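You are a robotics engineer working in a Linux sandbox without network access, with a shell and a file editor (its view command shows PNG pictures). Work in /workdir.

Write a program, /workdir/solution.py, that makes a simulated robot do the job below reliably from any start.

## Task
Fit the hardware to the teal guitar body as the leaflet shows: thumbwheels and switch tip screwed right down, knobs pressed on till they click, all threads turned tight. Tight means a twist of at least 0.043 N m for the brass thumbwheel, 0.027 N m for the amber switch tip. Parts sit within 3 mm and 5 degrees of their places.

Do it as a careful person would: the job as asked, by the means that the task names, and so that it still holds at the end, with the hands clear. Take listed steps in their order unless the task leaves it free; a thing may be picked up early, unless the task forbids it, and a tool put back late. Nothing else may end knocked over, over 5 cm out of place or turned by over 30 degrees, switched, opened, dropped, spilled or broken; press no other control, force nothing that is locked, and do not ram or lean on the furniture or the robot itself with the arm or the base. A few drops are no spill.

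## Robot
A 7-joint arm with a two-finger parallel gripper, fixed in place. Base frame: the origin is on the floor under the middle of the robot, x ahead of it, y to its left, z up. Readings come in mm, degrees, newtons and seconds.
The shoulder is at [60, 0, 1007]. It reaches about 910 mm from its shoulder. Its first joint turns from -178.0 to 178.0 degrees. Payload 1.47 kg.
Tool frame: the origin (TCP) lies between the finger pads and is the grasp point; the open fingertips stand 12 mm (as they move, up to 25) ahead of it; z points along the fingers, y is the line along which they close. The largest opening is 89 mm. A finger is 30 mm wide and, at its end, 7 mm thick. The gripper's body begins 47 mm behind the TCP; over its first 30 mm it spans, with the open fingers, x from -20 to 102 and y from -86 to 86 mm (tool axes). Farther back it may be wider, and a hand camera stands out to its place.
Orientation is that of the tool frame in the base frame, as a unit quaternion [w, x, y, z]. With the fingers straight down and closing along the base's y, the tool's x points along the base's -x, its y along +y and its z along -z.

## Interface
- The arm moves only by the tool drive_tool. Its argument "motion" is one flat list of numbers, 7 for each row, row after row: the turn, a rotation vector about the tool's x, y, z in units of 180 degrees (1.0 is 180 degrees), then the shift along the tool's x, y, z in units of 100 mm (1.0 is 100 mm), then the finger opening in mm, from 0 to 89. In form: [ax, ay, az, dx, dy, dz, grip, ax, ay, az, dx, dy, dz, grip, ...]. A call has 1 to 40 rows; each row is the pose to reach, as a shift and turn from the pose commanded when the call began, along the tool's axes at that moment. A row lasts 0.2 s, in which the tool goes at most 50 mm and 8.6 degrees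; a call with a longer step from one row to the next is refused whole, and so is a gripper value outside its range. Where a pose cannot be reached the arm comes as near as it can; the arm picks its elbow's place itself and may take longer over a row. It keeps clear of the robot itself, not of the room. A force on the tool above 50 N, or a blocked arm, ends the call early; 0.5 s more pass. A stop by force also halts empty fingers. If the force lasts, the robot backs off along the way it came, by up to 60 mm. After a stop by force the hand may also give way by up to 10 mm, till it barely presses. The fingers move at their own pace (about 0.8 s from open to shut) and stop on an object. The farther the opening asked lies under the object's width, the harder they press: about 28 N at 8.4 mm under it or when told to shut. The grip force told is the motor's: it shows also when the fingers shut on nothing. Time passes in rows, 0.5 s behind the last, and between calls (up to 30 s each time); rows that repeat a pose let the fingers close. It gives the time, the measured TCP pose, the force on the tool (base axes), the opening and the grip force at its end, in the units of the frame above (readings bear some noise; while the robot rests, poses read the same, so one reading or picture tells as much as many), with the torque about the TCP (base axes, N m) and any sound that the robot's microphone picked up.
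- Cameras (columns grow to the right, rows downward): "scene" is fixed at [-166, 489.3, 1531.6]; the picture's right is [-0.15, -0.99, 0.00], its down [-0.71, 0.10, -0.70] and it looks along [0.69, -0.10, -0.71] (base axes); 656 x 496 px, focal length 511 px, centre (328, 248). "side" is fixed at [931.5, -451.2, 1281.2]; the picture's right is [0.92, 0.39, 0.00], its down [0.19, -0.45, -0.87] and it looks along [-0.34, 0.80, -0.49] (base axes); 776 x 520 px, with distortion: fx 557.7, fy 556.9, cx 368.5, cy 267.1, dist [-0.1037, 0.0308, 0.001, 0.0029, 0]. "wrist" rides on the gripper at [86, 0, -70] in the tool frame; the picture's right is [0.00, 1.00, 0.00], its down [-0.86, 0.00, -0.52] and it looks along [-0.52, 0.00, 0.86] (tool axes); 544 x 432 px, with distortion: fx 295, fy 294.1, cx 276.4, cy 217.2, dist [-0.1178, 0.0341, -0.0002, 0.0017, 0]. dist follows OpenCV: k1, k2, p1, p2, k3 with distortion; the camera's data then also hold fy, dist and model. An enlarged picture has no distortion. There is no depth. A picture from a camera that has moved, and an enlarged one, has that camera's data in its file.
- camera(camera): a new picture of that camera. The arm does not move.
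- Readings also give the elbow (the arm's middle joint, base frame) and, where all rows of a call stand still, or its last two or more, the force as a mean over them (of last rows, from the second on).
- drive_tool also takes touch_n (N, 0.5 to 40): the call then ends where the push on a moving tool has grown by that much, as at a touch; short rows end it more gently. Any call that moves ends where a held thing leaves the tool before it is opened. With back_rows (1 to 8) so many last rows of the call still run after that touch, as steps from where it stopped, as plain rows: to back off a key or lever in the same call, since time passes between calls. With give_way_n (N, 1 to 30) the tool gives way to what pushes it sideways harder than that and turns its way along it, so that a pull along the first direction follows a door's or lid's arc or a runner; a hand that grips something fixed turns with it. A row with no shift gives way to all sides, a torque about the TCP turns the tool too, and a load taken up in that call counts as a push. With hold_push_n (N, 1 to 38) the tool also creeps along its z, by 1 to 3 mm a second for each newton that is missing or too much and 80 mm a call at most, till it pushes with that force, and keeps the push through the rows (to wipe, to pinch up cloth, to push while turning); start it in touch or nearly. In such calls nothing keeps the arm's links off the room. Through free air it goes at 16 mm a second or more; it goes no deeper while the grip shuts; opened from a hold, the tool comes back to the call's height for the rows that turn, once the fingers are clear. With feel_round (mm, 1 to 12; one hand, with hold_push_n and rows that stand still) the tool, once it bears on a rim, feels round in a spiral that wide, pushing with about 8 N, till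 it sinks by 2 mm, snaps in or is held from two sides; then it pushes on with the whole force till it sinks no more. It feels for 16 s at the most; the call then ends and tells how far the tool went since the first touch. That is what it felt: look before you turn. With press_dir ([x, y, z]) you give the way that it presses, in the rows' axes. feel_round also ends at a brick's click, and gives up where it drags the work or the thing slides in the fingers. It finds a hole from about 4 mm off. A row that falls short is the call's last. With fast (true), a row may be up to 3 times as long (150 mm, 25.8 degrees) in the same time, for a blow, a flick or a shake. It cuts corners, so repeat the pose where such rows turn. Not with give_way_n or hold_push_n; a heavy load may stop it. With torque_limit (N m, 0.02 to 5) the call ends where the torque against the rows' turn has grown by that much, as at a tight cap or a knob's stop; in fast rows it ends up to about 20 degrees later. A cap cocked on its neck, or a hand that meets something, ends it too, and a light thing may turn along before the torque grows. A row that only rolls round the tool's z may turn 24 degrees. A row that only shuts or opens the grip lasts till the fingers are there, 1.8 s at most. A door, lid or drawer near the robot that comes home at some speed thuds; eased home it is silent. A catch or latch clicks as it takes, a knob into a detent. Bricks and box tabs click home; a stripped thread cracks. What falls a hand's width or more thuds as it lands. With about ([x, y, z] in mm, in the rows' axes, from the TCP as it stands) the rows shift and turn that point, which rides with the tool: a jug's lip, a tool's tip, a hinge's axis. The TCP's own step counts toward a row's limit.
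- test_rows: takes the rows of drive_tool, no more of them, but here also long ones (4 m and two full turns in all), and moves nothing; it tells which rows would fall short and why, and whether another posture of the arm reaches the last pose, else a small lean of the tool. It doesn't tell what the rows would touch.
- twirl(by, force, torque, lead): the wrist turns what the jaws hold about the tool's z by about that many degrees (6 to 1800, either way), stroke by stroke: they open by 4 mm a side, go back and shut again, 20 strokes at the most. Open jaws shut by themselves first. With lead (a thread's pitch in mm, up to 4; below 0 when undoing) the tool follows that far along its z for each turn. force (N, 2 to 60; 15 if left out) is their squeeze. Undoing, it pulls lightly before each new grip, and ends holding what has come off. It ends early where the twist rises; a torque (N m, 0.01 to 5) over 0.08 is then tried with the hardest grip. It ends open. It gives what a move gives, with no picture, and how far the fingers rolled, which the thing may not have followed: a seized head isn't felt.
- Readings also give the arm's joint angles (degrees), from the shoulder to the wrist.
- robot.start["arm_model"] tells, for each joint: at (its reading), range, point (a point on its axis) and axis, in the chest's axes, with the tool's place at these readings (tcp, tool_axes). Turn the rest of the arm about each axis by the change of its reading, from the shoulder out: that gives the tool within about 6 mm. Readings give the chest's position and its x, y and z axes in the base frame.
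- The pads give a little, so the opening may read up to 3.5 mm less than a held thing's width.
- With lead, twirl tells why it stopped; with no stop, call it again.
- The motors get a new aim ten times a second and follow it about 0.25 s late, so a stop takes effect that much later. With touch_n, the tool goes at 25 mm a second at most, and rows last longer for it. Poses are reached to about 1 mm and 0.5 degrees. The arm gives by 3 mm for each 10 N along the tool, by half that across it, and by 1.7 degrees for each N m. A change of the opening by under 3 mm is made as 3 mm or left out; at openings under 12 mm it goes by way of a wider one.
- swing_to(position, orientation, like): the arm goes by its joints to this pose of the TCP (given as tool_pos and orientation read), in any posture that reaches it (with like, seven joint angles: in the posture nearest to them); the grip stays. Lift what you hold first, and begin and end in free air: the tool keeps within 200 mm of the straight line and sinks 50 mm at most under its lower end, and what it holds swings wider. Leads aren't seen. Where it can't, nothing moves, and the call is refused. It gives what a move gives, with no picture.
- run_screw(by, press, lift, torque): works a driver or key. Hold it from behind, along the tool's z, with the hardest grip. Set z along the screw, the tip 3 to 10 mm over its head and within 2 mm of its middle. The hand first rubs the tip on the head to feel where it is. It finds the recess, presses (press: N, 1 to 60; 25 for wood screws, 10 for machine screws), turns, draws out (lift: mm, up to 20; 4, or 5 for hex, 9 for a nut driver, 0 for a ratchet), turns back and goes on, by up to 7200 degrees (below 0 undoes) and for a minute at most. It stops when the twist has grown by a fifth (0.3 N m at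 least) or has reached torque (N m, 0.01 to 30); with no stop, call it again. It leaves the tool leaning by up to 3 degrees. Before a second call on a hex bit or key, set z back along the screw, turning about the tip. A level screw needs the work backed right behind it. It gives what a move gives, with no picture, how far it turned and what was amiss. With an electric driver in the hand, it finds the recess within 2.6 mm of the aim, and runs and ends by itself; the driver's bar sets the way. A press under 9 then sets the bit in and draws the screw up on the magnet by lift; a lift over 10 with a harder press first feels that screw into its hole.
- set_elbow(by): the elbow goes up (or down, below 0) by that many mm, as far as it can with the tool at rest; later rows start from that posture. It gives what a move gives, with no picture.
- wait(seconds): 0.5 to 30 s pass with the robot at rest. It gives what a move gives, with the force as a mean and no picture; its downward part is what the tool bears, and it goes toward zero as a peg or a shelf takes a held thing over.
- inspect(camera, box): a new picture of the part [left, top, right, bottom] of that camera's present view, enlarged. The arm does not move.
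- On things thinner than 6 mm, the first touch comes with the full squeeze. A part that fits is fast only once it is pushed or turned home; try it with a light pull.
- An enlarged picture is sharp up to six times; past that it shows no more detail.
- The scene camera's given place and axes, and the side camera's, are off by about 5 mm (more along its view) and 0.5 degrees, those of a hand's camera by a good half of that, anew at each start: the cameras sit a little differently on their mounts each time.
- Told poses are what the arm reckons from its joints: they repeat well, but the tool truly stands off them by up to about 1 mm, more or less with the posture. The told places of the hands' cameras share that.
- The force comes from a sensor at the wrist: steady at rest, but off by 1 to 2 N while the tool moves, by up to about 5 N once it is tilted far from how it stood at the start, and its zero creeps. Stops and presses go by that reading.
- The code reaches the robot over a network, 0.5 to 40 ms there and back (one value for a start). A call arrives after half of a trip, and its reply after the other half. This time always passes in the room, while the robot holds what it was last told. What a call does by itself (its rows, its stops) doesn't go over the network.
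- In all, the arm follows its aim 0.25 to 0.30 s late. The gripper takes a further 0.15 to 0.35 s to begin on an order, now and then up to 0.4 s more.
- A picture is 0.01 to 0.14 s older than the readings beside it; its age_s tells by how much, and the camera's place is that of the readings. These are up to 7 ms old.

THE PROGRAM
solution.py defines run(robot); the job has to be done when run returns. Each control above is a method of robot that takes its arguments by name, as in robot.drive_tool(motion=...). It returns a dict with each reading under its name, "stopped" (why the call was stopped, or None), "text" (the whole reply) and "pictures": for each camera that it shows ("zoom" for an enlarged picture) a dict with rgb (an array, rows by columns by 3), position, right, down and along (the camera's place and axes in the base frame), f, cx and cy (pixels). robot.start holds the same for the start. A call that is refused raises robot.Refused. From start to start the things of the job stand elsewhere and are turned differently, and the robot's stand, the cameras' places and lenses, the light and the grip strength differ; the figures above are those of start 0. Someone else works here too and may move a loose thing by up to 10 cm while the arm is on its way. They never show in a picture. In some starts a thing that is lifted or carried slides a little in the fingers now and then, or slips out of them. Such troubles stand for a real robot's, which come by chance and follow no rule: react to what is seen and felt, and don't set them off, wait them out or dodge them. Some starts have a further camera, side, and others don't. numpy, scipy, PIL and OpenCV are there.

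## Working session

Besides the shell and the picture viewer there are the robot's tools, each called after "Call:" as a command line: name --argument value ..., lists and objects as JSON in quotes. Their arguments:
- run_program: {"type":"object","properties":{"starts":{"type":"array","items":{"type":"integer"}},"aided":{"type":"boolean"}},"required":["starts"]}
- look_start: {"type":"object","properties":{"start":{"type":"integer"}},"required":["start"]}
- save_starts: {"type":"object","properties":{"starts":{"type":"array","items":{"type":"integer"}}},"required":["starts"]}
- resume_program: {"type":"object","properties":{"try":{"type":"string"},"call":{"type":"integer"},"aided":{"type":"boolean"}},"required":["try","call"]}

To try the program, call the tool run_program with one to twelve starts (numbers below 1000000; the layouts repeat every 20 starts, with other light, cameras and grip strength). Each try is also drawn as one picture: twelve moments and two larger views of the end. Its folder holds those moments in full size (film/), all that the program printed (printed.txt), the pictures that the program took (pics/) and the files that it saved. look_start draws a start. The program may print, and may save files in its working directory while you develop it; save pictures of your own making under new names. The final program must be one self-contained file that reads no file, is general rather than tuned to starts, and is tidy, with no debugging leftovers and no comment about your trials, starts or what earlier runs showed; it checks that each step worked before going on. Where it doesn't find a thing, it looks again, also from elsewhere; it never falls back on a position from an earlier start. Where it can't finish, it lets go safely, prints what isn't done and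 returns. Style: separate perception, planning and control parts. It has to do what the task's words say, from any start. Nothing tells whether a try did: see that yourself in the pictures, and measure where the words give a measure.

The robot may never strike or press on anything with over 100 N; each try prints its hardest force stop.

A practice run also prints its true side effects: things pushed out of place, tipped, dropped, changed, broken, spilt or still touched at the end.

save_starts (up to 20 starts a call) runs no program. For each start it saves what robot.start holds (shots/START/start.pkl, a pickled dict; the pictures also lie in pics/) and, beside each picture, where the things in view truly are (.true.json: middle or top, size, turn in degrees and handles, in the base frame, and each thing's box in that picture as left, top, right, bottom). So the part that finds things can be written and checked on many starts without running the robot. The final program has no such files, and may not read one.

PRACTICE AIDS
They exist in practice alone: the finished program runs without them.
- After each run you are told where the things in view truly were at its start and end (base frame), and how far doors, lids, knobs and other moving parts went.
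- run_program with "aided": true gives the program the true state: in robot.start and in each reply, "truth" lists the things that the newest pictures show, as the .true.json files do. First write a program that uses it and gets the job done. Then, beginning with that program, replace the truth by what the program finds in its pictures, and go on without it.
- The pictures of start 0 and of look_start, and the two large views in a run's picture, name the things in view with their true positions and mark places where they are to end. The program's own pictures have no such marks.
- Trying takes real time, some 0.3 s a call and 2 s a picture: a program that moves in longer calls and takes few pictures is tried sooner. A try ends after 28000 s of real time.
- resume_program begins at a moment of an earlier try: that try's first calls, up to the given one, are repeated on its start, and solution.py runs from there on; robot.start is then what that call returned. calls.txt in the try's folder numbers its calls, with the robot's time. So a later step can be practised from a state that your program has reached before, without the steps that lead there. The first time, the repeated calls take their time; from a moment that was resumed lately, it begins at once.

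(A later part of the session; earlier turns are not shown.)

```bash
cd /workdir && cat src/c_planning.py src/d_control.py
```

```text
# =============================================================================
# Planning
# =============================================================================

def tool_pose(position, yaw, pitch=0.0):
    """Fingers down, the camera's side toward yaw, and the fingers leaning that way by pitch."""
    return shift(*position) @ turn(z=yaw) @ turn(x=180) @ turn(y=pitch)


def camera_side(pose):
    return heading(pose[:3, 1]) + 90


def between(start, end, share):
    """The pose on the straight way from start to end."""
    pose = start @ turn(*share * pose_step(inverse(start) @ end)[3:])
    pose[:3, 3] = start[:3, 3] + share * (end - start)[:3, 3]
    return pose


class Kinematics:
    """The arm's joints, from the model that the robot tells."""

    def __init__(self, start):
        model = start['arm_model']
        chest = shift(*start['chest position'])
        chest[:3, :3] = np.array(start['chest axes']).T
        self.zero = np.array(model['at'])
        self.low, self.high = np.array(model['range']).T
        self.points = apply(chest, model['point'])
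        self.axes = unit(np.array(model['axis']) @ chest[:3, :3].T)
        self.tool = chest @ shift(*model['tcp'])
        self.tool[:3, :3] = Rotation.from_matrix(
            chest[:3, :3] @ np.array(model['tool_axes']).T).as_matrix()
        self.shoulder = self.points[0]
        self.postures = {}

    def forward(self, joints):
        """The tool's pose, and a point and the direction of each joint's axis."""
        turns = Rotation.from_rotvec(self.axes * (joints - self.zero)[:, None], degrees=True)
        pose, points, axes = np.eye(4), [], []
        for point, axis, matrix in zip(self.points, self.axes, turns.as_matrix()):
            points.append(apply(pose, point))
            axes.append(pose[:3, :3] @ axis)
            link = shift(*(point - matrix @ point))
            link[:3, :3] = matrix
            pose = pose @ link
        return pose @ self.tool, np.array(points), np.array(axes)

    def bearing(self, position):
        return heading(np.asarray(position) - self.shoulder)

    def roll(self, pose):
        """About the last joint's angle: zero where the camera is on the hand's outer side."""
        return wrap(self.bearing(pose[:3, 3]) - camera_side(pose))

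    def arc(self, start, end, stride=40.0):
        """Rows that lead round the robot, and never roll the wrist toward its stop."""
        polar, leans = [], []
        for pose in (start, end):
            x, y, z = pose[:3, 3]
            radius = np.hypot(x - self.shoulder[0], y - self.shoulder[1])
            polar.append(np.array([radius, self.bearing(pose[:3, 3]), z, self.roll(pose)]))
            leans.append(inverse(tool_pose(pose[:3, 3], camera_side(pose))) @ pose)
        change = polar[1] - polar[0]
        length = np.linalg.norm(change[:3] * (1, np.radians(max(polar[0][0], polar[1][0])), 1))
        angle = abs(change[1] - change[3]) + np.linalg.norm(pose_step(inverse(leans[0]) @ leans[1]))
        count, poses = int(max(length, 5 * angle) / stride) + 1, []
        for share in np.arange(1, count + 1) / count:
            radius, bearing, z, roll = polar[0] + share * change
            position = apply(shift(*self.shoulder[:2], z) @ turn(z=bearing), (radius, 0, 0))
            poses.append(tool_pose(position, bearing - roll) @ between(*leans, share))
        return poses

    def solve(self, target):
        """Joint angles, elbow up and well inside their ranges, or None."""
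        joints = np.array([self.bearing(target[:3, 3]), 20, 0, 80, 0, 70, self.roll(target)])
        low, high = self.low + 8, self.high - 8
        low[3] = 32
        for _ in range(40):
            pose, points, axes = self.forward(joints)
            error = np.r_[(target - pose)[:3, 3] / 300,
                          Rotation.from_matrix(target[:3, :3] @ pose[:3, :3].T).as_rotvec()]
            if np.linalg.norm(error) < 1e-3:
                return joints
            slopes = np.vstack([np.cross(axes, pose[:3, 3] - points).T / 300, axes.T])
            step = np.degrees(slopes.T @ np.linalg.solve(slopes @ slopes.T + 1e-3 * np.eye(6), error))
            joints = np.clip(joints + step * min(1, 20 / abs(step).max()), low, high)
        return None

    def strain(self, pose):
        """A cost that grows as the wrist nears its stops; infinite out of reach."""
        key = tuple(np.round(np.r_[pose[:3, 3] / 12, pose[:3, 1:3].ravel() * 12]))
        if key not in self.postures:
            self.postures[key] = self.solve(pose) if abs(self.roll(pose)) < 140 else None
        joints = self.postures[key]
        if joints is None or abs(joints[4]) > 75 or abs(joints[6]) > 145:
            return np.inf
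        return 0.4 * (joints[6] / 140) ** 2 + 0.4 * (joints[4] / 75) ** 2


@dataclass
class Grasp:
    tool: np.ndarray    # the tool's pose in the part's frame
    width: float
    cost: float = 0.0


def pad_contact(tool, width, face):
    """The points of a face that the pad covers."""
    x, _, z = apply(inverse(tool), face).T
    end = fingertip_reach(width) - 1.1
    return face[(abs(x) < 14) & (z < end) & (z > end - 28)]


def hold_grasps(kind, hold):
    """The ways to close the fingers on a pair of faces: leaning, deep or shallow, off the middle."""
    frame = turn(z=90 * hold.lengthwise) @ shift(x=hold.offset)
    heights = np.arange(hold.heights[0] + 0.25, hold.heights[1], 0.5)
    face = box_corners((0,), np.arange(1 - hold.length / 2, hold.length / 2), heights)
    strip = box_corners((0,), np.arange(-60, 61, 2), heights)
    floors = np.arange(-3, hold.heights[1] - 1, 0.5 if hold.heights[1] < 8 else 1.5)
    slides = np.arange(-12, 13, 1.5) if kind.round else np.arange(-2, 3) * hold.length / 8
    pitches = (15, 30, 42, 55) + ((70, 90) if kind.rolls else ())
    for pitch in (0, *pitches, *(-angle for angle in pitches)):
        lean = tool_pose((0, 0, 0), 90, pitch)
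        lowest = apply(lean, box_corners((-15, 15), (0,), (fingertip_reach(hold.width),)))[:, 2].min()
        for floor in floors:
            tool = raised(lean, floor - lowest)
            covered = pad_contact(tool, hold.width, strip)
            for slide in slides if len(covered) else ():
                slid = shift(y=slide - covered[:, 1].mean()) @ tool
                contact = pad_contact(slid, hold.width, face)
                length, height = np.ptp(contact, axis=0)[1:] + 0.5 if len(contact) else (0, 0)
                if height > 0.4 and (kind.round or length > 5):
                    cost = 4 / min(height, 12) + (0 if kind.round else 6 / length)
                    cost += abs(slide) / 25 + abs(pitch) / 60 + hold.cost
                    yield Grasp(frame @ slid, hold.width, cost)


@lru_cache(maxsize=None)
def grasps(kind):
    return sorted((grasp for hold in kind.holds for grasp in hold_grasps(kind, hold)),
                  key=lambda grasp: grasp.cost)


def way_up(tool):
    """The steepest direction in which the hand can move with its pads in their planes."""
    return unit(np.array([0, 0, 1]) - tool[:3, 1] * tool[2, 1])


@dataclass
class Stance:
    """The hand round a part."""
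    part: np.ndarray
    tool: np.ndarray
    opening: float
    clearance: float    # of the fingertips, over what lies under them
    cost: float


@dataclass
class Transfer:
    grasp: Grasp
    take: Stance
    put: Stance
    staged: bool = False    # the part is only laid down, to be taken again another way

    @property
    def cost(self):
        return self.grasp.cost + self.take.cost + self.put.cost


class Planner:
    """Finds poses of the hand that are in reach and clear of the relief."""
    SLACK = 1.5     # a part may be let go this far over where it comes to rest
    STAGES = (-135, 95), (-60, 105), (110, -90), (120, 90)     # free spots on the guitar's top

    def __init__(self, kinematics, relief):
        self.kinematics, self.relief = kinematics, relief

    def stance(self, part, grasp):
        """The hand at the part with as much room as there is; reach is not checked."""
        tool = part @ grasp.tool
        slope = abs(tool[2, 1])
        if slope > 0.6 or tool[2, 2] > -0.4:
            return None
        closed = self.relief.clearance(apply(tool, hand_points(round(grasp.width))), 1)
        if closed < 0.2:
            return None
        way = [shift(*way_up(tool) * height) @ tool for height in ((0, 12, 24) if slope > 0.1 else (0,))]
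        stances = []
        for spare, margin, cost in ((12, 3, 0.0), (8, 2, 0.3), (5, 1, 0.8)):
            opening = min(89, round(grasp.width + spare))
            room = min(closed, *(self.relief.clearance(apply(pose, hand_points(opening)), margin)
                                 for pose in way))
            if room >= 0.2:
                cost += 3 * slope + 0.5 * max(0, 1.5 - room) + 0.08 * max(0, 4.5 - room)
                stances.append(Stance(part, tool, opening, room, cost))
        return min(stances, key=lambda stance: stance.cost, default=None)

    def best_stance(self, parts, grasp, limit=np.inf):
        """The cheapest stance under the limit, for a part in any of these poses."""
        best = None
        for part in sorted(parts, key=lambda part: abs(self.kinematics.roll(part @ grasp.tool))):
            stance = self.stance(part, grasp)
            if stance and stance.cost < limit:
                stance.cost += self.kinematics.strain(raised(stance.tool, 60))
                if stance.cost < limit:
                    best, limit = stance, stance.cost
        return best

    def goals(self, kind, pose):
        return [raised(pose, self.SLACK) @ spin for spin in kind.spins]

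    def transfer(self, kind, start, goal):
        """The best way to take a part at the start and to put it at the goal, or None."""
        starts, goals = [start @ spin for spin in kind.spins], self.goals(kind, goal)
        best, limit = None, 12.0
        for grasp in itertools.takewhile(lambda grasp: grasp.cost < limit, grasps(kind)):
            take = self.best_stance(starts, grasp, limit - grasp.cost)
            put = take and self.best_stance(goals, grasp, limit - grasp.cost - take.cost)
            if put:
                best = Transfer(grasp, take, put)
                limit = best.cost - 0.1
        return best

    def stages(self, kind, start, guitar):
        """Poses on the guitar's top in which a part could be laid down on its way."""
        for spot in self.STAGES:
            place = guitar @ shift(*spot)
            poses = [place, place @ turn(z=90)]
            if kind.is_lying(start):
                yaw = self.kinematics.bearing(place[:3, 3]) - 90
                poses = [shift(*place[:3, 3]) @ turn(z=yaw + off) @ shift(z=kind.shape.high[0]) @ turn(x=90)
                         for off in (0, -40, 40)]
            for pose in poses:
                points = apply(pose, surface_points(list(zip(kind.shape.low, kind.shape.high)), 3))
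                if np.ptp(self.relief.under(points, 6)) == 0:
                    yield pose

    def route(self, thing, seat, guitar):
        """The transfer to the seat or else to a stage from which there is one; None if neither."""
        direct = self.transfer(thing.kind, thing.pose, seat)
        if direct:
            return direct
        for stage in self.stages(thing.kind, thing.pose, guitar):
            first = self.transfer(thing.kind, stage, seat) and self.transfer(thing.kind, thing.pose, stage)
            if first:
                first.staged = True
                return first
        return None

    def viewpoint(self, mount, point, distance, pitches=(31, 20, 40, 10, 50, 0), turns=(0, 30, -30)):
        """A pose of the tool from which its camera has the point in the middle, or None."""
        for turned, pitch in itertools.product(turns, pitches):
            pose = tool_pose((0, 0, 0), self.kinematics.bearing(point) + turned, pitch)
            pose = shift(*point - apply(pose @ mount, (0, 0, distance))) @ pose
            pose = raised(pose, max(0, 15 - self.relief.clearance(apply(pose, hand_points(89)), 3)))
            if self.kinematics.strain(pose) < np.inf:
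                return pose
        return None

    def safe_height(self, start, end, points):
        """How high the tool has to travel for these points of its frame to clear everything."""
        return max(pose[2, 3] + 10 - self.relief.clearance(apply(pose, points), 6)
                   for pose in [start] + self.kinematics.arc(start, end, 10))


# =============================================================================
# Control
# =============================================================================

def reading_pose(reply):
    w, x, y, z = reply['orientation']
    pose = shift(*reply['tool_pos'])
    pose[:3, :3] = Rotation.from_quat([x, y, z, w]).as_matrix()
    return pose


def straight_rows(start, end, stride=40.0):
    step = pose_step(inverse(start) @ end)
    count = int(max(np.linalg.norm(step[:3]) / stride, np.linalg.norm(step[3:]) / 8)) + 1
    return [between(start, end, (k + 1) / count) for k in range(count)]


class Arm:
    """Moves the tool by poses in the base frame and keeps the latest readings."""

    def __init__(self, robot):
        self.robot = robot
        self.kinematics = Kinematics(robot.start)
        self.read(robot.start)
        self.aim = self.pose
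        self.grip = min(89.0, self.opening)

    def read(self, reply):
        self.reply = reply
        self.pose = reading_pose(reply)
        self.joints = np.array(reply['joint angles'])
        self.force = np.array(reply['force'])
        self.torque = np.array(reply['ft_torque'])
        self.opening = reply['gripper_width']
        self.squeeze = reply['finger_force']
        return reply

    def follow(self, poses, **options):
        """Sends the poses as rows. Returns whether the tool went the whole way."""
        for first in range(0, len(poses), 40):
            steps = [pose_step(inverse(self.aim) @ pose) for pose in poses[first:first + 40]]
            motion = [float(n) for s in steps for n in (*s[3:] / 180, *s[:3] / 100, self.grip)]
            reply = self.read(self.robot.drive_tool(motion=motion, **options))
            self.aim = self.aim @ step_pose(steps[-1])
            miss = pose_step(inverse(self.aim) @ self.pose)
            if reply['stopped'] or np.linalg.norm(miss[:3]) > 4 or np.linalg.norm(miss[3:]) > 2:
                self.aim = self.pose
                return False
        return True

    def move(self, target, stride=40.0, rest=0, **options):
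        """Goes straight to the target, by at most stride in a row."""
        return self.follow(straight_rows(self.aim, target, stride) + [target] * rest, **options)

    def travel(self, target, height):
        """Goes up to the height if it is lower, round the robot, and down to the target."""
        start, end = (raised(pose, max(0, height - pose[2, 3])) for pose in (self.aim, target))
        return self.follow(straight_rows(self.aim, start) + self.kinematics.arc(start, end)
                           + straight_rows(end, target, 25) + [target])

        self.grip = float(np.clip(opening, 0, 89))
        self.follow([self.aim] * 3)

    def wait(self, seconds=0.5):
        self.read(self.robot.wait(seconds=seconds))

    def swing(self, target, joints):
        x, y, z, w = Rotation.from_matrix(target[:3, :3]).as_quat().tolist()
        self.read(self.robot.swing_to(position=target[:3, 3].tolist(), orientation=[w, x, y, z],
                                      like=joints.tolist()))
        self.aim = self.pose

    def settle(self, target, tolerance=0.35, tries=6):
        """Corrects the aim till the measured pose is level with the target, sideways."""
        for _ in range(tries):
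            miss = (target - self.pose)[:3, 3]
            if np.hypot(*miss[:2]) < tolerance and abs(miss[2]) < 1.0:
                break
            self.move(between(self.aim, target @ inverse(self.pose) @ self.aim, 0.7), rest=1)


class Camera:
    """The hand's camera, with the error of its mount once that is known."""

    def __init__(self, arm):
        self.arm = arm
        picture = arm.robot.start['pictures']['wrist']
        self.wide = View(picture)
        self.told_mount = inverse(arm.pose) @ self.wide.told
        self.error = np.eye(4)

    @property
    def mount(self):
        return self.told_mount @ self.error

    def look(self, points=None, blockers=()):
        """A picture that is enlarged as far as it still holds the points."""
        size = self.wide.size
        low, high = np.zeros(2), size
        if points is not None:
            pixels = self.wide.pixels(apply(inverse(self.arm.pose @ self.mount), points))
            pixels = pixels.clip(0, size)
            half = size / 2 * np.clip((np.ptp(pixels, axis=0) / size).max(), 1 / 6, 1)
            middle = np.clip((pixels.min(0) + pixels.max(0)) / 2, half, size - half)
            low, high = middle - half, middle + half
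        reply = self.arm.robot.inspect(camera='wrist', box=[int(n) for n in (*low, *high)])
        hand = fingers_shape(round(self.arm.opening)), self.arm.pose
        return View(reply['pictures']['zoom'], self.error, [hand, *blockers])

    def aimed(self, point, distance, yaw, pitch):
        """The tool's pose at which the point lies in the middle of the picture."""
        pose = tool_pose((0, 0, 0), yaw, pitch)
        return shift(*(point - apply(pose @ self.mount, (0, 0, distance)))) @ pose
```

```bash
cd /workdir && cat dev/mk.sh dev/harness.py dev/s1.py dev/lib.py dev/par.sh dev/t22.py dev/t23.py dev/t21.py dev/tr.py; ls dev runs | head -120
```

```text
#!/bin/bash
# usage: mk.sh dev files...   builds a development solution.py
cd /workdir; cat src/[a-z]_*.py dev/harness.py $(for f in "$@"; do echo dev/$f.py; done) > solution.py; python3 -m py_compile solution.py


# ---------------- development harness (not part of the final program)
import pickle, time, sys, os
np.set_printoptions(suppress=True,precision=2,linewidth=170)
SKIP=('mean force',"joints allow a turn about the tool's z of",'time','tool_pos','orientation','force','ft_torque','gripper_width','finger_force','joint angles','elbow','chest position','chest axes')
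LOG=open('log.txt','w',buffering=1)
_print=print
def print(*a): _print(*a,file=LOG)
class Spy:
    def __init__(s,robot): s.r=robot; s.start=robot.start; s.Refused=robot.Refused; s.n=0; s.truth=robot.start.get('truth')
    def __getattr__(s,name):
        def call(**kw):
            s.n+=1
            r=getattr(s.r,name)(**kw)
            if r.get('truth'): s.truth=r['truth']
            if 'tool_pos' in r:
                k={a:(b if a!='motion' else f'{len(b)//7}r g{b[-1]:.1f}') for a,b in kw.items() if a not in('position','orientation','like')}
                extra=[l.split('; the commanded')[0] for l in r['text'].split('\n') if l.split(':')[0] not in SKIP]
                print(f"   [{s.n}] {name[:5]} {' '.join(f'{a}={b}' if a!='motion' else b for a,b in k.items())} t{r['time']} p{r['tool_pos']} F{r['force']} T{r['ft_torque']} w{r['gripper_width']}/{r['finger_force']} q{np.round(r['joint angles']).astype(int).tolist()}".replace(', ',','),extra or '')
            return r
        return call
def overlay(view,items):
    im=view.image[:,:,::-1].astype(np.uint8).copy()
    for shape,pose in items:
        m=visible_edges(shape,pose,view)
        if m is None: continue
        m=match_edges(m,0.5)
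        ok=m.found&(abs(m.misfit(pose))<0.5+0.2*m.scale)
        for u,o in zip(view.project(apply(pose,m.points)),ok):
            cv2.circle(im,(int(u[0]*16),int(u[1]*16)),12,(255,0,255) if o else (255,255,0),-1,cv2.LINE_AA,4)
    return im
SHOWN=[0]
def show(tag,views,items):
    SHOWN[0]+=1
    cv2.imwrite(f'o{SHOWN[0]:03d}_{tag}.jpg',np.hstack([cv2.copyMakeBorder(overlay(v,items),0,520-v.size[1],0,0,0)[:max(u.size[1] for u in views)] for v in views]),[1,92])
def peek(robot,tag,point,half=45,cam='scene'):
    v=View(robot.start['pictures'][cam]); u=v.project(np.array(point,float)); h=half*v.focal/np.linalg.norm(v.pose[:3,3]-point)
    try: r=robot.inspect(camera=cam,box=[int(x) for x in (*(u-[1.3*h,h]),*(u+[1.3*h,h]))])
    except Exception as e: print('peek',e); return
    SHOWN[0]+=1; cv2.imwrite(f'o{SHOWN[0]:03d}_{tag}.jpg',r['pictures']['zoom']['rgb'][:,:,::-1],[1,92])

def keep(v): return dict(rgb=v.image.astype(np.uint8),f=v.focal,cx=v.centre[0]+.5,cy=v.centre[1]+.5,right=v.told[:3,0],down=v.told[:3,1],along=v.told[:3,2],position=v.told[:3,3],hand=v.blockers[0][1])
def run(robot):
    truth=robot.start.get('truth'); r=Spy(robot); a=Arm(r); cam=Camera(a); kin=a.kinematics; out={}
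    level=USUAL_TABLE+BODY_HEIGHT
    g=teal_bodies([View(p) for n,p in robot.start['pictures'].items() if n=='scene'],level)[0]
    T=cam.aimed(g[:3,3],380,kin.bearing(g[:3,3]),28); a.swing(T,kin.solve(T)); a.wait()
    v=cam.look(); out['over']=keep(v); f=find_guitar(v,level); G=f.pose; print('over',pose_step(G),f.score)
    yaw=heading(G[:3,1]); pts=apply(G,box_corners((-140,110),(-115,50),(0,20))); views=[]
    a.travel(tool_pose(apply(G,(-60,10,90)),yaw,10),0)
    fv=[cam.look(apply(a.pose,box_corners((-18,18),(s*41,s*58),(-15,18)))) for s in (-1,1)]; out['fing']=[keep(v) for v in fv]; out['open']=a.opening
    for v in fv: v.blockers=[]
    f=fit_shape(fingertips_shape(a.opening),a.pose,fv,[1e-3]*6,search=8,mount_doubt=(3,3,3,.25,.25,.25))
    cam.error=inverse(fv[0].told)@fv[0].pose; print('fing',pose_step(cam.error),f.score)
    views=[cam.look(pts),cam.look(apply(G,box_corners((-115,25),(-50,50),(0,20))))]; out['cal']=[keep(v) for v in views]
    f=fit_shape(GUITAR,G,views,[5,5,8,.03,.03,2],search=10); G=f.pose; print('guitar',pose_step(G),f.score)
    out['survey']=[]
    for x,y in ((345,-55),(345,55),(-315,55),(-315,-55)):
        c=apply(G,(x,y,-BODY_HEIGHT))
        for p in (24,31,40,50):
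            T=cam.aimed(c,280,yaw if abs(wrap(yaw-kin.bearing(c)))<70 and p<35 else kin.bearing(c),p)
            if kin.solve(T) is not None: break
        a.travel(T,0); out['survey'].append(keep(cam.look(apply(a.pose@cam.mount,box_corners((-180,180),(-150,110),(280,))))))
    out.update(G=G,error=cam.error,truth=truth)
    pickle.dump(out,open('survey.pkl','wb'))
import glob, pickle, sys, json, time, os
sys.path.insert(0,'/workdir/dev')
for f in sorted(glob.glob('/workdir/src/[a-z]_*.py')): exec(compile(open(f).read(),f,'exec'))
from tile import tile
np.set_printoptions(suppress=True,precision=2,linewidth=160)
def load(run,name): return pickle.load(open(glob.glob(f'/workdir/runs/{run}*/{name}.pkl')[0],'rb'))
def overlay(view,items,zoom=1):
    im=view.image[:,:,::-1].astype(np.uint8).copy()
    if zoom!=1: im=cv2.resize(im,None,fx=zoom,fy=zoom,interpolation=cv2.INTER_CUBIC)
    for shape,pose in items:
        m=visible_edges(shape,pose,view)
        if m is None: continue
        m=match_edges(m,0.5)
        ok=m.found&(abs(m.misfit(pose))<0.5+0.2*m.scale)
        for u,o in zip((view.project(apply(pose,m.points))+.5)*zoom-.5,ok):
            cv2.circle(im,(int(u[0]*16),int(u[1]*16)),12,(255,0,255) if o else (255,255,0),-1,cv2.LINE_AA,4)
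    return im
def view(d,err=None,hand=True):
    v=View(d,err)
    if hand: v.blockers=[(fingers_shape(d.get('opening',89)),d['hand'])]
    return v
def survey(s): return pickle.load(open(sorted(glob.glob(f'/workdir/runs/*_start{s}/survey.pkl'))[-1],'rb'))
#!/bin/bash
cd /workdir/dev; export OMP_NUM_THREADS=1
python3 $1.py 20 21 22 23 24 25 26 27 > /tmp/a.txt 2>&1 &  python3 $1.py 28 29 30 31 34 37 38 39 > /tmp/b.txt 2>&1; wait; cat /tmp/a.txt /tmp/b.txt
from lib import *
kin=Kinematics(pickle.load(open('/workdir/shots/0/start.pkl','rb')))
for s in map(int,sys.argv[1:]):
    G,boards,L=pickle.load(open(f'/tmp/bench{s}.pkl','rb')); b=Bench(G); b.boards=boards; b.loose=[Thing(KINDS[k],p,sc) for k,p,sc in L]; out=[]
    for st in STEPS:
        t=b.best(st.kind)
        if t is None: out.append('none'); continue
        b.loose.remove(t); t0=time.time(); r=Planner(kin,b.relief(b.loose)).route(t,G@st.seat(st.kind.rest),G); b.fitted[st]=st.seat(st.kind.home)
        n=st.kind.name.split()[-1][:4]
        if r is None: out.append(n+' NOPLAN'); continue
        if r.cost>1.9 or r.staged or time.time()-t0>2 or s==24:
            lo=apply(r.grasp.tool,box_corners((-15,15),(0,),(fingertip_reach(r.grasp.width),)))[:,2].min()
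            out.append(f"{n}{' STAGED'*r.staged} w{r.grasp.width:.0f} f{lo:.1f} c{r.cost:.1f} o{r.take.opening}/{r.put.opening} p{180-tilt(r.take.tool):.0f}/{180-tilt(r.put.tool):.0f} r{kin.roll(r.take.tool):.0f}/{kin.roll(r.put.tool):.0f} {time.time()-t0:.0f}s")
    print(s,' | '.join(out),flush=True)
from lib import *
kin=Kinematics(pickle.load(open('/workdir/shots/0/start.pkl','rb')))
for s,k in ((21,9),(37,11),(26,7)):
    G,boards,L=pickle.load(open(f'/tmp/bench{s}.pkl','rb')); b=Bench(G); b.boards=boards; b.loose=[Thing(KINDS[j],p,sc) for j,p,sc in L]
    for st in STEPS[:k]: b.loose.remove(b.best(st.kind)); b.fitted[st]=st.seat(st.kind.home)
    st=STEPS[k]; t=b.best(st.kind); b.loose.remove(t); P=Planner(kin,b.relief(b.loose)); K=st.kind
    print(s,K.name,(inverse(G)@t.pose).round(2)[:3],len(grasps(K)))
    import collections; C=collections.Counter(); t0=time.time()
    for g in grasps(K):
        pitch=round(np.degrees(np.arctan2(g.tool[1,2],-g.tool[2,2])))
        A=[x for x in (P.stance(t.pose@sp,g) for sp in K.spins) if x]; a=any(kin.strain(raised(x.tool,60))<9 for x in A)
        B=[x for x in (P.stance(q,g) for q in P.goals(K,G@st.seat(K.rest))[::3 if K.round else 1]) if x]; bb=any(kin.strain(raised(x.tool,60))<9 for x in B)
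        for n,v in (('takefree',A),('takeik',a),('putfree',B),('putik',bb),('bothfree',A and B),('both',a and bb)):
            if v: C[pitch,n]+=1
    for p in sorted({p for p,_ in C}): print('  ',p,{n:c for (q,n),c in C.items() if q==p})
    print(time.time()-t0,len(list(P.stages(K,t.pose,G))))
from t14 import *
for s in map(int,sys.argv[1:]):
    d=survey(s); T=truth(s%20); b=Bench(d['G']); t0=time.time(); V=[view(vd,d['error']) for vd in d['survey']]
    b.boards=[find_board(V[k:k+2],b.table) for k in (0,2)]
    for k in (0,2): b.update(V[k:k+2])
    print(s,f'{time.time()-t0:.0f}s',[r for r in report(b,T) if 'e[' not in r],flush=True)
    pickle.dump((b.guitar,b.boards,[(KINDS.index(t.kind),t.pose,t.score) for t in b.loose]),open(f'/tmp/bench{s}.pkl','wb'))
import json, numpy as np, glob
def truth(s):
    out={}
    for cam in ('scene','side','wrist'):
        t=json.load(open(f'/workdir/shots/{s}/pics/000_{cam}.true.json'))['things']
        for x in t:
            out[(x['name'],tuple(x['centre']))]=x
    return list(out.values())
if __name__=='__main__':
    rows={}
    for s in range(20):
        T=truth(s)
        b=[x for x in T if 'guitar' in x['name']][0]
        a=np.radians(b['yaw']); R=np.array([[np.cos(a),np.sin(a)],[-np.sin(a),np.cos(a)]])
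        print(s,'body',b['centre'],b['yaw'],b['size'],b['foot_top_z'],len(T))
        for x in T:
            if x is b: continue
            l=R@(np.array(x['centre'][:2])-b['centre'][:2])
            r=np.hypot(x['centre'][0]-60,x['centre'][1])
            rows.setdefault(x['name'],[]).append(f"{s}:({l[0]:.0f},{l[1]:.0f},{x['centre'][2]-b['foot_top_z'][0]:.0f}) y{(x['yaw']-b['yaw']+180)%360-180:.0f} t{x['tilt']} r{r:.0f}")
    for k,v in rows.items(): print(k); print('  '+' | '.join(v))
dev:
a.py
base.py
cal4.pkl
cands.pkl
e0.py
e1.py
e2.py
e3.py
e4.py
e5.py
g1.pkl
g1.py
g2.py
geo.py
harness.py
k.py
lib.py
mk.sh
mont.py
par.sh
s1.py
s2.py
t1.py
t10.py
t11.py
t12.py
t13.py
t14.py
t15.py
t16.py
t17.py
t18.py
t19.py
t2.py
t20.py
t21.py
t22.py
t23.py
t3.py
t4.py
t5.py
t6.py
t7.py
t8.py
t9.py
tile.py
tr.py
vis0.py

runs:
002_start0
003_start0
004_start4
005_start4
006_start4
007_start4
008_start4
009_start4
010_start4
011_start4
012_start4
013_start20
013_start22
014_start20
014_start22
015_start20
015_start21
015_start22
015_start23
015_start24
015_start25
015_start26
015_start28
015_start29
015_start30
016_start27
016_start31
016_start34
016_start37
016_start38
016_start39
017_start38
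017_start39
```

View /workdir/start0/pics/000_scene.png

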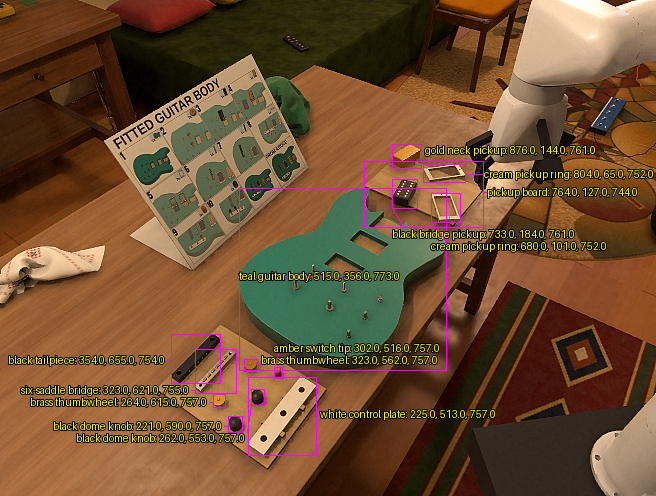

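```bash
cd /workdir && cat dev/e3.py dev/e4.py dev/e5.py dev/s2.py; python3 dev/tr.py | cut -c1-1500 | tail -32
```

```text
def bounds(shape,pad):
    pts=np.vstack([q.points for q in shape.solids]); return box_corners(*zip(pts.min(0)-pad,pts.max(0)+pad))
def fit_part(x,shape,name,k,goal,width,tipz,entry,yaw_goal,press=8,squeeze=6,release=True):
    """tipz: fingertip height above the part's bottom; entry: height (guitar frame) where the part's bottom meets the first feature"""
    a=x.arm; P=x.true(name,k)
    if shape is PLATE: P=P@turn(z=90)
    round_=shape in (WHEEL,KNOB,TIP)
    if round_: P=shift(*P[:3,3])@turn(z=yaw_goal-90)
    yaw=heading(P[:3,1]); b=x.kin.bearing(P[:3,3])
    if abs(wrap(yaw-b))>90: P=P@turn(z=180); yaw=heading(P[:3,1])
    h=np.vstack([q.points for q in shape.solids])[:,2].max()
    a.grip=width+12; tip=fingertip_reach(width)
    P=x.measure(shape,P,tool_pose(P[:3,3]+(0,0,tip+h+18),yaw),doubt=(3,3,.5,.5,.5,3))
    if not round_: yaw=heading(P[:3,1])
    T=tool_pose(P[:3,3]+(0,0,tip+tipz),yaw)
    a.move(raised(T,h-tipz+3),rest=1); a.move(T,touch_n=4,rest=1); a.settle(T,tries=2)
    H=inverse(a.pose)@P; print(name,'H',H[:3,3])
    a.set_grip(width-squeeze); a.wait()
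    a.move(raised(a.aim,12),stride=4)
    top=goal.copy(); top[2,3]=entry
    if abs(wrap(heading((x.G@top)[:3,1])-yaw_goal))>90: top=top@turn(z=180)
    def target(G):
        T=G@top@inverse(H)
        if round_: T=tool_pose((0,0,0),yaw_goal); T=shift(*((G@top)[:3,3]-apply(T,H[:3,3])))@T
        return T
    x.travel(raised(target(x.G),12),z=875)
    H=x.inhand(shape,H)
    G=x.reguitar(apply(goal,bounds(shape,12)),[(shape,a.pose@H)])
    T=target(G); print('T',T[:3,3])
    a.move(raised(T,2),rest=1); a.settle(raised(T,2),tries=3); a.wait()
    a.move(raised(a.aim,-(entry-goal[2,3])-8),stride=2,touch_n=press); a.wait()
    print(name,'bottom at',(inverse(G)@a.pose@H)[:3,3])
    peek(x.robot,'on',(G@goal)[:3,3],60)
    if release:
        a.set_grip(width+10); a.move(raised(a.aim,40),rest=1)
        v=x.cam.look(apply(G@goal,bounds(shape,8))); f=fit_shape(shape,G@goal,[v],(1,1,3,1,1,1),search=3); show('end',[v],[(shape,f.pose)])
        print(name,'ends at',pose_step(inverse(G)@f.pose),f.score)
    return H
def save_state(x): pickle.dump((x.G,x.cam.error,x.T,x.yaw),open('state.pkl','wb'))
def run(robot):
    x=X(robot); a=x.arm; x.calibrate(); x.G[2,3]=782; save_state(x)
    # finger pictures over the plain top
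    x.travel(tool_pose(apply(x.G,(-110,85,75)),x.yaw+90),z=860); pics=[]
    for g in (89,60,40,20):
        a.set_grip(g); a.wait()
        for s in (-1,1):
            v=x.cam.look(apply(a.pose,box_corners((-18,18),(s*(g/2-3),s*(g/2+14)),(-15,28)))); pics.append((v,a.pose,a.opening))
    pickle.dump([(v.image.astype(np.uint8),v.focal,v.centre,v.told,p,o) for v,p,o in pics],open('fingers.pkl','wb'))
    Y=x.yaw+90
    fit_part(x,PICKUP,'black bridge pickup',0,shift(0,0,-18),38,19,0,Y)
    fit_part(x,RING,'ring',0,shift(0,0,0),47,1.5,12,Y)
    fit_part(x,TAILPIECE,'tailpiece',0,shift(-102,0,3),18,3,21,Y)
    fit_part(x,PLATE,'plate',0,shift(-80,-105,0)@turn(z=90),32,-1,18,Y-90)
    fit_part(x,KNOB,'knob',1,shift(-80,-105,3),19.6,6,17,Y,press=3,release=False)

def load_state(robot,path):
    x=X.__new__(X); x.robot=Spy(robot); x.arm=Arm(x.robot); x.kin=Kinematics(robot.start)
    if 'wrist' not in robot.start['pictures']: robot.start['pictures'].update(robot.camera(camera='wrist')['pictures'])
    robot.start['pictures'].update(robot.camera(camera='scene')['pictures'])
    x.cam=Camera(x.arm); x.G,x.cam.error,x.T,x.yaw=pickle.load(open(path,'rb')); return x
def run(robot):
    x=load_state(robot,'/workdir/runs/008_start4/state.pkl'); a=x.arm; a.grip=13.6; Y=x.yaw+90
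    z0=a.pose[2,3]
    for k in range(24):
        a.move(raised(a.aim,-1),rest=2); print('depth',round(a.pose[2,3]-z0,1),a.force)
        if a.force[2]>38: break
    peek(x.robot,'on',apply(x.G,(-80,-105,5)),40)
    a.move(raised(a.pose,0.5)); a.set_grip(30); a.move(raised(a.aim,40))
    peek(x.robot,'on',apply(x.G,(-80,-105,5)),40)
    H=fit_part(x,TIP,'tip',0,shift(-30,-105,8),12,5,18,Y,press=3,release=False)
    z0=a.pose[2,3]
    for k in range(8):
        if k==0:
            a.set_grip(20); a.follow([a.aim@turn(z=-20*j) for j in range(1,7)]); a.set_grip(6)
        for j in range(2):
            a.follow([a.aim@turn(z=15*i) for i in range(1,9)],hold_push_n=3,torque_limit=0.05)
            if a.reply['stopped']: break
        st=a.reply['stopped']
        a.wait(); print('depth',a.pose[2,3]-z0)
        if st: break
        a.set_grip(20)
        a.follow([a.aim@turn(z=-20*j) for j in range(1,13)]); a.set_grip(6)
    peek(x.robot,'on',apply(x.G,(-30,-105,5)),40)
    for k in range(25):
        if a.joints[6]>165: a.set_grip(20); a.follow([a.aim@turn(z=-20*j) for j in range(1,13)]); a.set_grip(6)
        a.follow([a.aim@turn(z=4)]*3)
    a.set_grip(24); a.move(raised(a.aim,40))

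def run(robot):
    x=load_state(robot,'/workdir/runs/008_start4/state.pkl'); a=x.arm; Y=x.yaw+90
    a.set_grip(0); T=tool_pose((312.3,-32.6,805.5+25+2),Y)
    a.move(raised(T,4),rest=1); a.move(raised(T,-6),stride=1,touch_n=2); a.wait(); z0=a.pose[2,3]
    for k in range(18):
        a.move(raised(a.aim,-1),rest=2)
        if a.force[2]>40: break
    a.move(raised(a.pose,3),rest=1);a.move(raised(a.aim,-8),stride=1,touch_n=2); a.wait(); print('sank',z0-a.pose[2,3])
    peek(x.robot,'on',apply(x.G,(-80,-105,5)),40)
    a.move(raised(a.aim,30))

def keep(v): return dict(rgb=v.image.astype(np.uint8),f=v.focal,cx=v.centre[0]+.5,cy=v.centre[1]+.5,right=v.told[:3,0],down=v.told[:3,1],along=v.told[:3,2],position=v.told[:3,3],hand=v.blockers[0][1])
def run(robot):
    truth=robot.start.get('truth'); r=Spy(robot); a=Arm(r); cam=Camera(a); kin=a.kinematics; out={}
    level=USUAL_TABLE+BODY_HEIGHT
    g=teal_bodies([View(p) for n,p in robot.start['pictures'].items() if n=='scene'],level)[0]
    T=cam.aimed(g[:3,3],380,kin.bearing(g[:3,3]),28); a.swing(T,kin.solve(T)); a.wait()
    v=cam.look(); f=find_guitar(v,level); G=f.pose
    yaw=heading(G[:3,1])
    a.travel(tool_pose(apply(G,(-60,10,90)),yaw,10),0)
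    fv=[cam.look(apply(a.pose,box_corners((-18,18),(s*41,s*58),(-15,18)))) for s in (-1,1)]
    for v in fv: v.blockers=[]
    f=fit_shape(fingertips_shape(a.opening),a.pose,fv,[1e-3]*6,search=8,mount_doubt=(3,3,3,.25,.25,.25))
    cam.error=inverse(fv[0].told)@fv[0].pose; out['error']=cam.error
    for name,t in (('lying',[t for t in truth if t['tilt']>45][0]),('knob',[t for t in truth if 'knob' in t['name'] and t['tilt']<45][0])):
        c=np.array(t['centre'],float); out[name]=[]; out[name+'_t']=t
        for dy,p,d in ((0,31,190),(0,0,165),(-90,0,165),(90,0,165),(-135,0,165),(135,0,165))[:6 if name=='lying' else 3]:
            T=cam.aimed(c,d,kin.bearing(c)+dy,p); T[2,3]=max(T[2,3],825)
            a.travel(T,0); out[name].append(keep(cam.look(c+box_corners(*[(-15,15)]*3))))
    pickle.dump(out,open('close.pkl','wb'))
12 body [428.0, 39.0, 773.0] -93.0 [428.0, 325.0, 66.0] [740.0, 806.0] 14
13 body [414.0, -6.0, 773.0] -91.0 [428.0, 325.0, 66.0] [740.0, 806.0] 14
14 body [471.0, 252.0, 773.0] -44.0 [428.0, 325.0, 66.0] [740.0, 806.0] 14
15 body [417.0, 407.0, 773.0] -45.0 [428.0, 325.0, 66.0] [740.0, 806.0] 14
16 body [466.0, 94.0, 773.0] -89.0 [428.0, 325.0, 66.0] [740.0, 806.0] 15
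17 body [413.0, 243.0, 773.0] -46.0 [428.0, 325.0, 66.0] [740.0, 806.0] 14
18 body [428.0, 329.0, 773.0] -45.0 [428.0, 325.0, 66.0] [740.0, 806.0] 14
19 body [375.0, 282.0, 773.0] -46.0 [428.0, 325.0, 66.0] [740.0, 806.0] 14
black bridge pickup
  0:(275,37,21) y104 t0 r698 | 1:(269,72,21) y18 t0 r532 | 2:(265,25,21) y-9 t0 r548 | 3:(273,106,21) y-41 t0 r651 | 4:(289,59,21) y-2 t0 r594 | 5:(322,97,21) y-94 t0 r702 | 6:(269,53,21) y-91 t0 r711 | 7:(287,107,21) y-53 t0 r702 | 8:(272,87,21) y89 t0 r652 | 9:(274,78,21) y131 t0 r601 | 10:(242,113,18) y0 t21 r617 | 11:(303,13,21) y51 t0 r664 | 12:(287,75,21) y-174 t0 r497 | 13:(267,97,21) y8 t0 r524 | 14:(274,113,18) y167 t18 r701 | 15:(345,74,21) y78 t0 r687 | 16:(283,81,21) y140 t0 r527 | 17:(293,40,21) y-12 t0 r589 | 18:(290,55,21) y0 t0 r633 | 19:(289,80,21) y4 t0 r588
cream pickup ring
  0:(298,-58,12) y131 t0 r628 | 0:(410,6,12) y-131 t0 r747 | 1:(293,-102,12) y7 t0 r417 | 1:(384,-122,12) y-82 t0 r479 | 2:(285,-73,12) y0 t0 r469 | 2:(378,-33,12) y77 t0 r553 | 3:(269,-88,12) y150 t0 r496 | 3:(398,-121,11) y-161 t7 r574 | 4:(285,-61,12) y-2 t0 r514 | 4:(404,-124,10) y41 t7 r587 | 5:(265,-105,12) y18 t0 r517 | 5:(387,-1,12) y23 t0 r678 | 6:(283,-52,12) y-3 t0 r637 | 6:(363,-56,12) y-3 t0 r690 | 7:(290,-65,12) y0 t0 r564 | 7:(392,-91,12) y-123 t0 r618 | 8:(282,-49,12) y-3 t0 r558 | 8:(371,-72,12) y163 t0 r613 | 9:(288,-71,12) y-2 t0 r488 | 9:(393,-78,12) y-97 t0 r556 | 10:(269,-85,11) y-178 t10 r464 | 10:(395,-3,12) y52 t0 r609 | 11:(293,-101,12) y68 t0 r567 | 11:(407,-43,12) y-94 t10 r686 | 12:(308,-36,12) y-2 t0 r414 | 12:(399,-51,12) y32 t0 r464 | 13:(305,-39,12) y1 t0 r438 | 13:(408,-68,12) y85 t0 r498 | 14:(288,-12,12) y-16 t0 r612 | 14:(412,-38,11) y93 t8 r684 | 15:(295,-32,12) y114 t0 r571 | 15:(412,-50,12) y-95 t0 r618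 | 16:(303,-51,12) y-1 t0 r417 | 16:(389,-4,12) y88 t0 r504 | 17:(284,-79,12) y-166 t0 r493 | 17:(378,-25,12) y1 t0 r600 | 18:(267,-124,10) y12 t8 r472 | 18:(393,-1,12) y90 t0 r647 | 19:(296,-40,12) y4 t0 r494 | 19:(377,-34,12) y4 t0 r552
gold neck pickup
  0:(403,112,21) y-99 t0 r829 | 1:(346,90,21) y-27 t0 r593 | 2:(418,94,18) y10 t20 r680 | 3:(397,105,21) y28 t0 r725 | 4:(368,102,21) y151 t0 r681 | 5:(402,103,21) y13 t0 r760 | 6:(368,64,21) y-3 t0 r781 | 7:(379,78,21) y-176 t0 r731 | 8:(395,48,21) y-45 t0 r707 | 9:(401,6,21) y-39 t0 r620 | 10:(416,107,20) y148 t14 r706 | 11:(406,45,21) y61 t0 r751 | 12:(402,110,21) y37 t0 r587 | 13:(347,66,21) y-66 t0 r545 | 14:(423,74,21) y-175 t0 r767 | 15:(407,44,21) y-13 t0 r692 | 16:(384,96,21) y-127 t0 r585 | 17:(376,68,21) y90 t0 r663 | 18:(383,107,21) y-104 t0 r726 | 19:(359,107,21) y148 t0 r648
six-saddle bridge
  0:(-324,46,15) y94 t0 r674 | 1:(-320,59,15) y83 t0 r523 | 2:(-323,86,15) y87 t0 r676 | 3:(-334,35,15) y88 t0 r542 | 4:(-340,69,15) y91 t0 r472 | 5:(-335,38,15) y95 t0 r524 | 6:(-333,55,15) y95 t0 r616 | 7:(-337,48,15) y97 t0 r600 | 8:(-337,50,15) y89 t0 r521 | 9:(-330,51,15) y90 t0 r579 | 10:(-407,62,15) y-94 t0 r630 | 11:(-327,76,15) y80 t0 r666 | 12:(-328,22,15) y95 t0 r547 | 13:(-324,69,15) y89 t0 r533 | 14:(-314,80,15) y89 t0 r580 | 15:(-317,53,15) y90 t0 r690 | 16:(-325,83,15) y93 t0 r640 | 17:(-332,66,15) y91 t0 r555 | 18:(-287,42,15) y-75 t0 r595 | 19:(-335,58,15) y93 t0 r576
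black tailpiece
  0:(-327,92,14) y94 t0 r718 | 1:(-315,105,14) y83 t0 r558 | 2:(-321,131,14) y87 t0 r713 | 3:(-358,88,14) y115 t0 r600 | 4:(-341,115,14) y91 t0 r514 | 5:(-339,83,14) y95 t0 r567 | 6:(-246,70,12) y176 t21 r609 | 7:(-342,93,14) y97 t0 r643 | 8:(-337,96,14) y89 t0 r563 | 9:(-256,75,14) y0 t0 r566 | 10:(-330,98,14) y90 t0 r618 | 11:(-319,122,14) y80 t0 r705 | 12:(-331,68,14) y95 t0 r582 | 13:(-323,115,14) y89 t0 r570 | 14:(-313,126,14) y89 t0 r623 | 15:(-317,100,14) y90 t0 r731 | 16:(-327,128,14) y93 t0 r677 | 17:(-254,106,14) y-170 t0 r559 | 18:(-414,69,14) y-120 t9 r681 | 19:(-337,103,14) y93 t0 r616
white control plate
  0:(-314,-100,17) y4 t0 r539 | 1:(-338,-85,17) y-7 t0 r425 | 2:(-332,-61,17) y-3 t0 r566 | 3:(-338,-110,17) y-2 t0 r422 | 4:(-338,-77,17) y1 t0 r345 | 5:(-322,-107,17) y5 t0 r388 | 6:(-319,-90,17) y5 t0 r475 | 7:(-317,-97,17) y7 t0 r463 | 8:(-339,-95,17) y-1 t0 r393 | 9:(-330,-95,17) y0 t0 r461 | 10:(-330,-94,17) y0 t0 r461 | 11:(-353,-67,17) y-10 t0 r550 | 12:(-314,-124,17) y5 t0 r444 | 13:(-327,-77,17) y-1 t0 r429 | 14:(-316,-66,17) y-1 t0 r446 | 15:(-317,-93,17) y0 t0 r570 | 16:(-317,-63,17) y3 t0 r531 | 17:(-329,-80,17) y1 t0 r429 | 18:(-330,-106,17) y1 t0 r491 | 19:(-329,-88,17) y3 t0 r458
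brass thumbwheel
  0:(-361,-1,17) y4 t0 r648 | 0:(-282,5,17) y4 t0 r620 | 1:(-365,21,17) y-7 t0 r520 | 1:(-286,11,17) y-7 t0 r464 | 2:(-366,43,17) y-3 t0 r667 | 2:(-286,40,17) y-3 t0 r618 | 3:(-375,-7,17) y-2 t0 r527 | 3:(-294,-10,17) y-2 t0 r484 | 4:(-379,24,17) y1 t0 r452 | 4:(-299,25,17) y1 t0 r416 | 5:(-371,-9,17) y5 t0 r497 | 5:(-292,-2,17) y5 t0 r470 | 6:(-368,7,17) y5 t0 r583 | 6:(-288,15,17) y5 t0 r564 | 7:(-371,-1,17) y7 t0 r572 | 7:(-291,9,17) y7 t0 r546 | 8:(-378,7,17) y-1 t0 r500 | 8:(-298,6,17) y-1 t0 r465 | 9:(-369,7,17) y0 t0 r565 | 9:(-289,6,17) y0 t0 r520 | 10:(-370,8,17) y0 t0 r565 | 10:(-290,7,17) y0 t0 r520 | 11:(-374,40,17) y-10 t0 r654 | 11:(-296,26,17) y-10 t0 r608 | 12:(-363,-25,17) y5 t0 r542 | 12:(-283,-18,17) y5 t0 r487 | 13:(-366,26,17) y-1 t0 r527 | 13:(-285,24,17) y-1 t0 r474 | 14:(-354,37,17) y-1 t0 r556 | 14:(-274,35,17) y-1 t0 r525 | 15:(-357,9,17) y0 t0 r675 | 15:(-277,10,17) y0 t0 r633 | 16:(-362,36,17) y3 t0 r632 | 16:(-282,40,17) y3 t0 r580 | 17:(-371,22,17) y1 t0 r537 | 17:(-290,23,17) y1 t0 r497 | 18:(-371,-4,17) y1 t0 r597 | 18:(-291,-4,17) y1 t0 r556 | 19:(-373,11,17) y3 t0 r562 | 19:(-293,15,17) y3 t0 r518
black dome knob
  0:(-373,-49,17) y4 t0 r612 | 0:(-317,-45,17) y4 t0 r589 | 1:(-368,-25,17) y-30 t0 r488 | 1:(-331,-32,17) y-7 t0 r458 | 2:(-383,-3,17) y-3 t0 r643 | 2:(-328,-6,17) y-3 t0 r605 | 3:(-392,-55,17) y-2 t0 r499 | 3:(-317,-62,17) y116 t0 r450 | 4:(-393,-24,17) y1 t0 r420 | 4:(-339,-23,17) y1 t0 r391 | 5:(-383,-59,17) y5 t0 r461 | 5:(-327,-53,17) y5 t0 r438 | 6:(-378,-41,17) y5 t0 r543 | 6:(-324,-36,17) y5 t0 r527 | 7:(-380,-50,17) y7 t0 r536 | 7:(-325,-43,17) y7 t0 r513 | 8:(-412,-44,17) y-7 t0 r476 | 8:(-339,-42,17) y-1 t0 r439 | 9:(-385,-41,17) y0 t0 r538 | 9:(-330,-41,17) y0 t0 r503 | 10:(-385,-40,17) y0 t0 r538 |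 10:(-330,-40,17) y0 t0 r503 | 11:(-398,-4,17) y-10 t0 r627 | 11:(-344,-14,17) y-10 t0 r592 | 12:(-374,-75,17) y5 t0 r521 | 12:(-319,-70,17) y5 t0 r479 | 13:(-380,-35,17) y168 t0 r497 | 13:(-326,-23,17) y-1 t0 r465 | 14:(-370,-11,17) y-1 t0 r519 | 14:(-315,-12,17) y-1 t0 r494 | 15:(-373,-39,17) y0 t0 r646 | 15:(-317,-39,17) y0 t0 r613 | 16:(-389,-11,17) y70 t0 r620 | 16:(-302,-11,17) y16 t0 r556 | 17:(-426,-22,10) y-85 t87 r536 | 17:(-330,-26,17) y1 t0 r474 | 18:(-426,-59,10) y89 t87 r589 | 18:(-330,-53,17) y1 t0 r534 | 19:(-386,-37,17) y3 t0 r534 | 19:(-331,-35,17) y3 t0 r500
amber switch tip
  0:(-263,-42,17) y4 t0 r570 | 1:(-258,-30,14) y3 t90 r414 | 2:(-262,-10,14) y136 t90 r563 | 3:(-281,-58,17) y-2 t0 r435 | 4:(-284,-22,17) y1 t0 r366 | 5:(-264,-55,14) y-79 t90 r411 | 6:(-250,-18,14) y-81 t90 r524 | 7:(-270,-37,17) y7 t0 r495 | 8:(-264,-40,14) y81 t90 r410 | 9:(-274,-41,17) y0 t0 r472 | 10:(-275,-40,17) y0 t0 r472 | 11:(-289,-24,17) y-10 t0 r559 | 12:(-264,-65,17) y5 t0 r441 | 13:(-254,-7,14) y-112 t90 r430 | 14:(-260,-12,17) y-1 t0 r475 | 15:(-262,-39,17) y0 t0 r583 | 16:(-265,-6,17) y3 t0 r534 | 17:(-275,-25,17) y1 t0 r448 | 18:(-275,-52,17) y1 t0 r506 | 19:(-252,-23,14) y93 t90 r464
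pickup board
  0:(338,20,4) y1 t0 r715 | 3:(330,-5,4) y0 t0 r598 | 4:(327,-2,4) y-2 t0 r583 | 5:(330,-5,4) y0 t0 r633 | 6:(325,6,4) y-3 t0 r709 | 9:(331,-13,4) y-2 t0 r559 | 11:(326,-26,4) y-4 t0 r646 | 16:(344,8,4) y-1 t0 r489
guitar hardware leaflet
  4:(48,372,133) y4 t0 r751 | 16:(39,322,133) y10 t0 r732
hardware board
  7:(-329,-8,10) y7 t0 r547 | 8:(-338,-6,10) y-1 t0 r471 | 10:(-330,-4,10) y0 t0 r532 | 12:(-323,-34,10) y5 t0 r505 | 13:(-325,13,10) y-1 t0 r491 | 14:(-314,25,10) y-1 t0 r528 | 15:(-317,-3,10) y0 t0 r642 | 17:(-330,10,10) y1 t0 r505 | 18:(-330,-16,10) y1 t0 r565 | 19:(-332,1,10) y3 t0 r529
```

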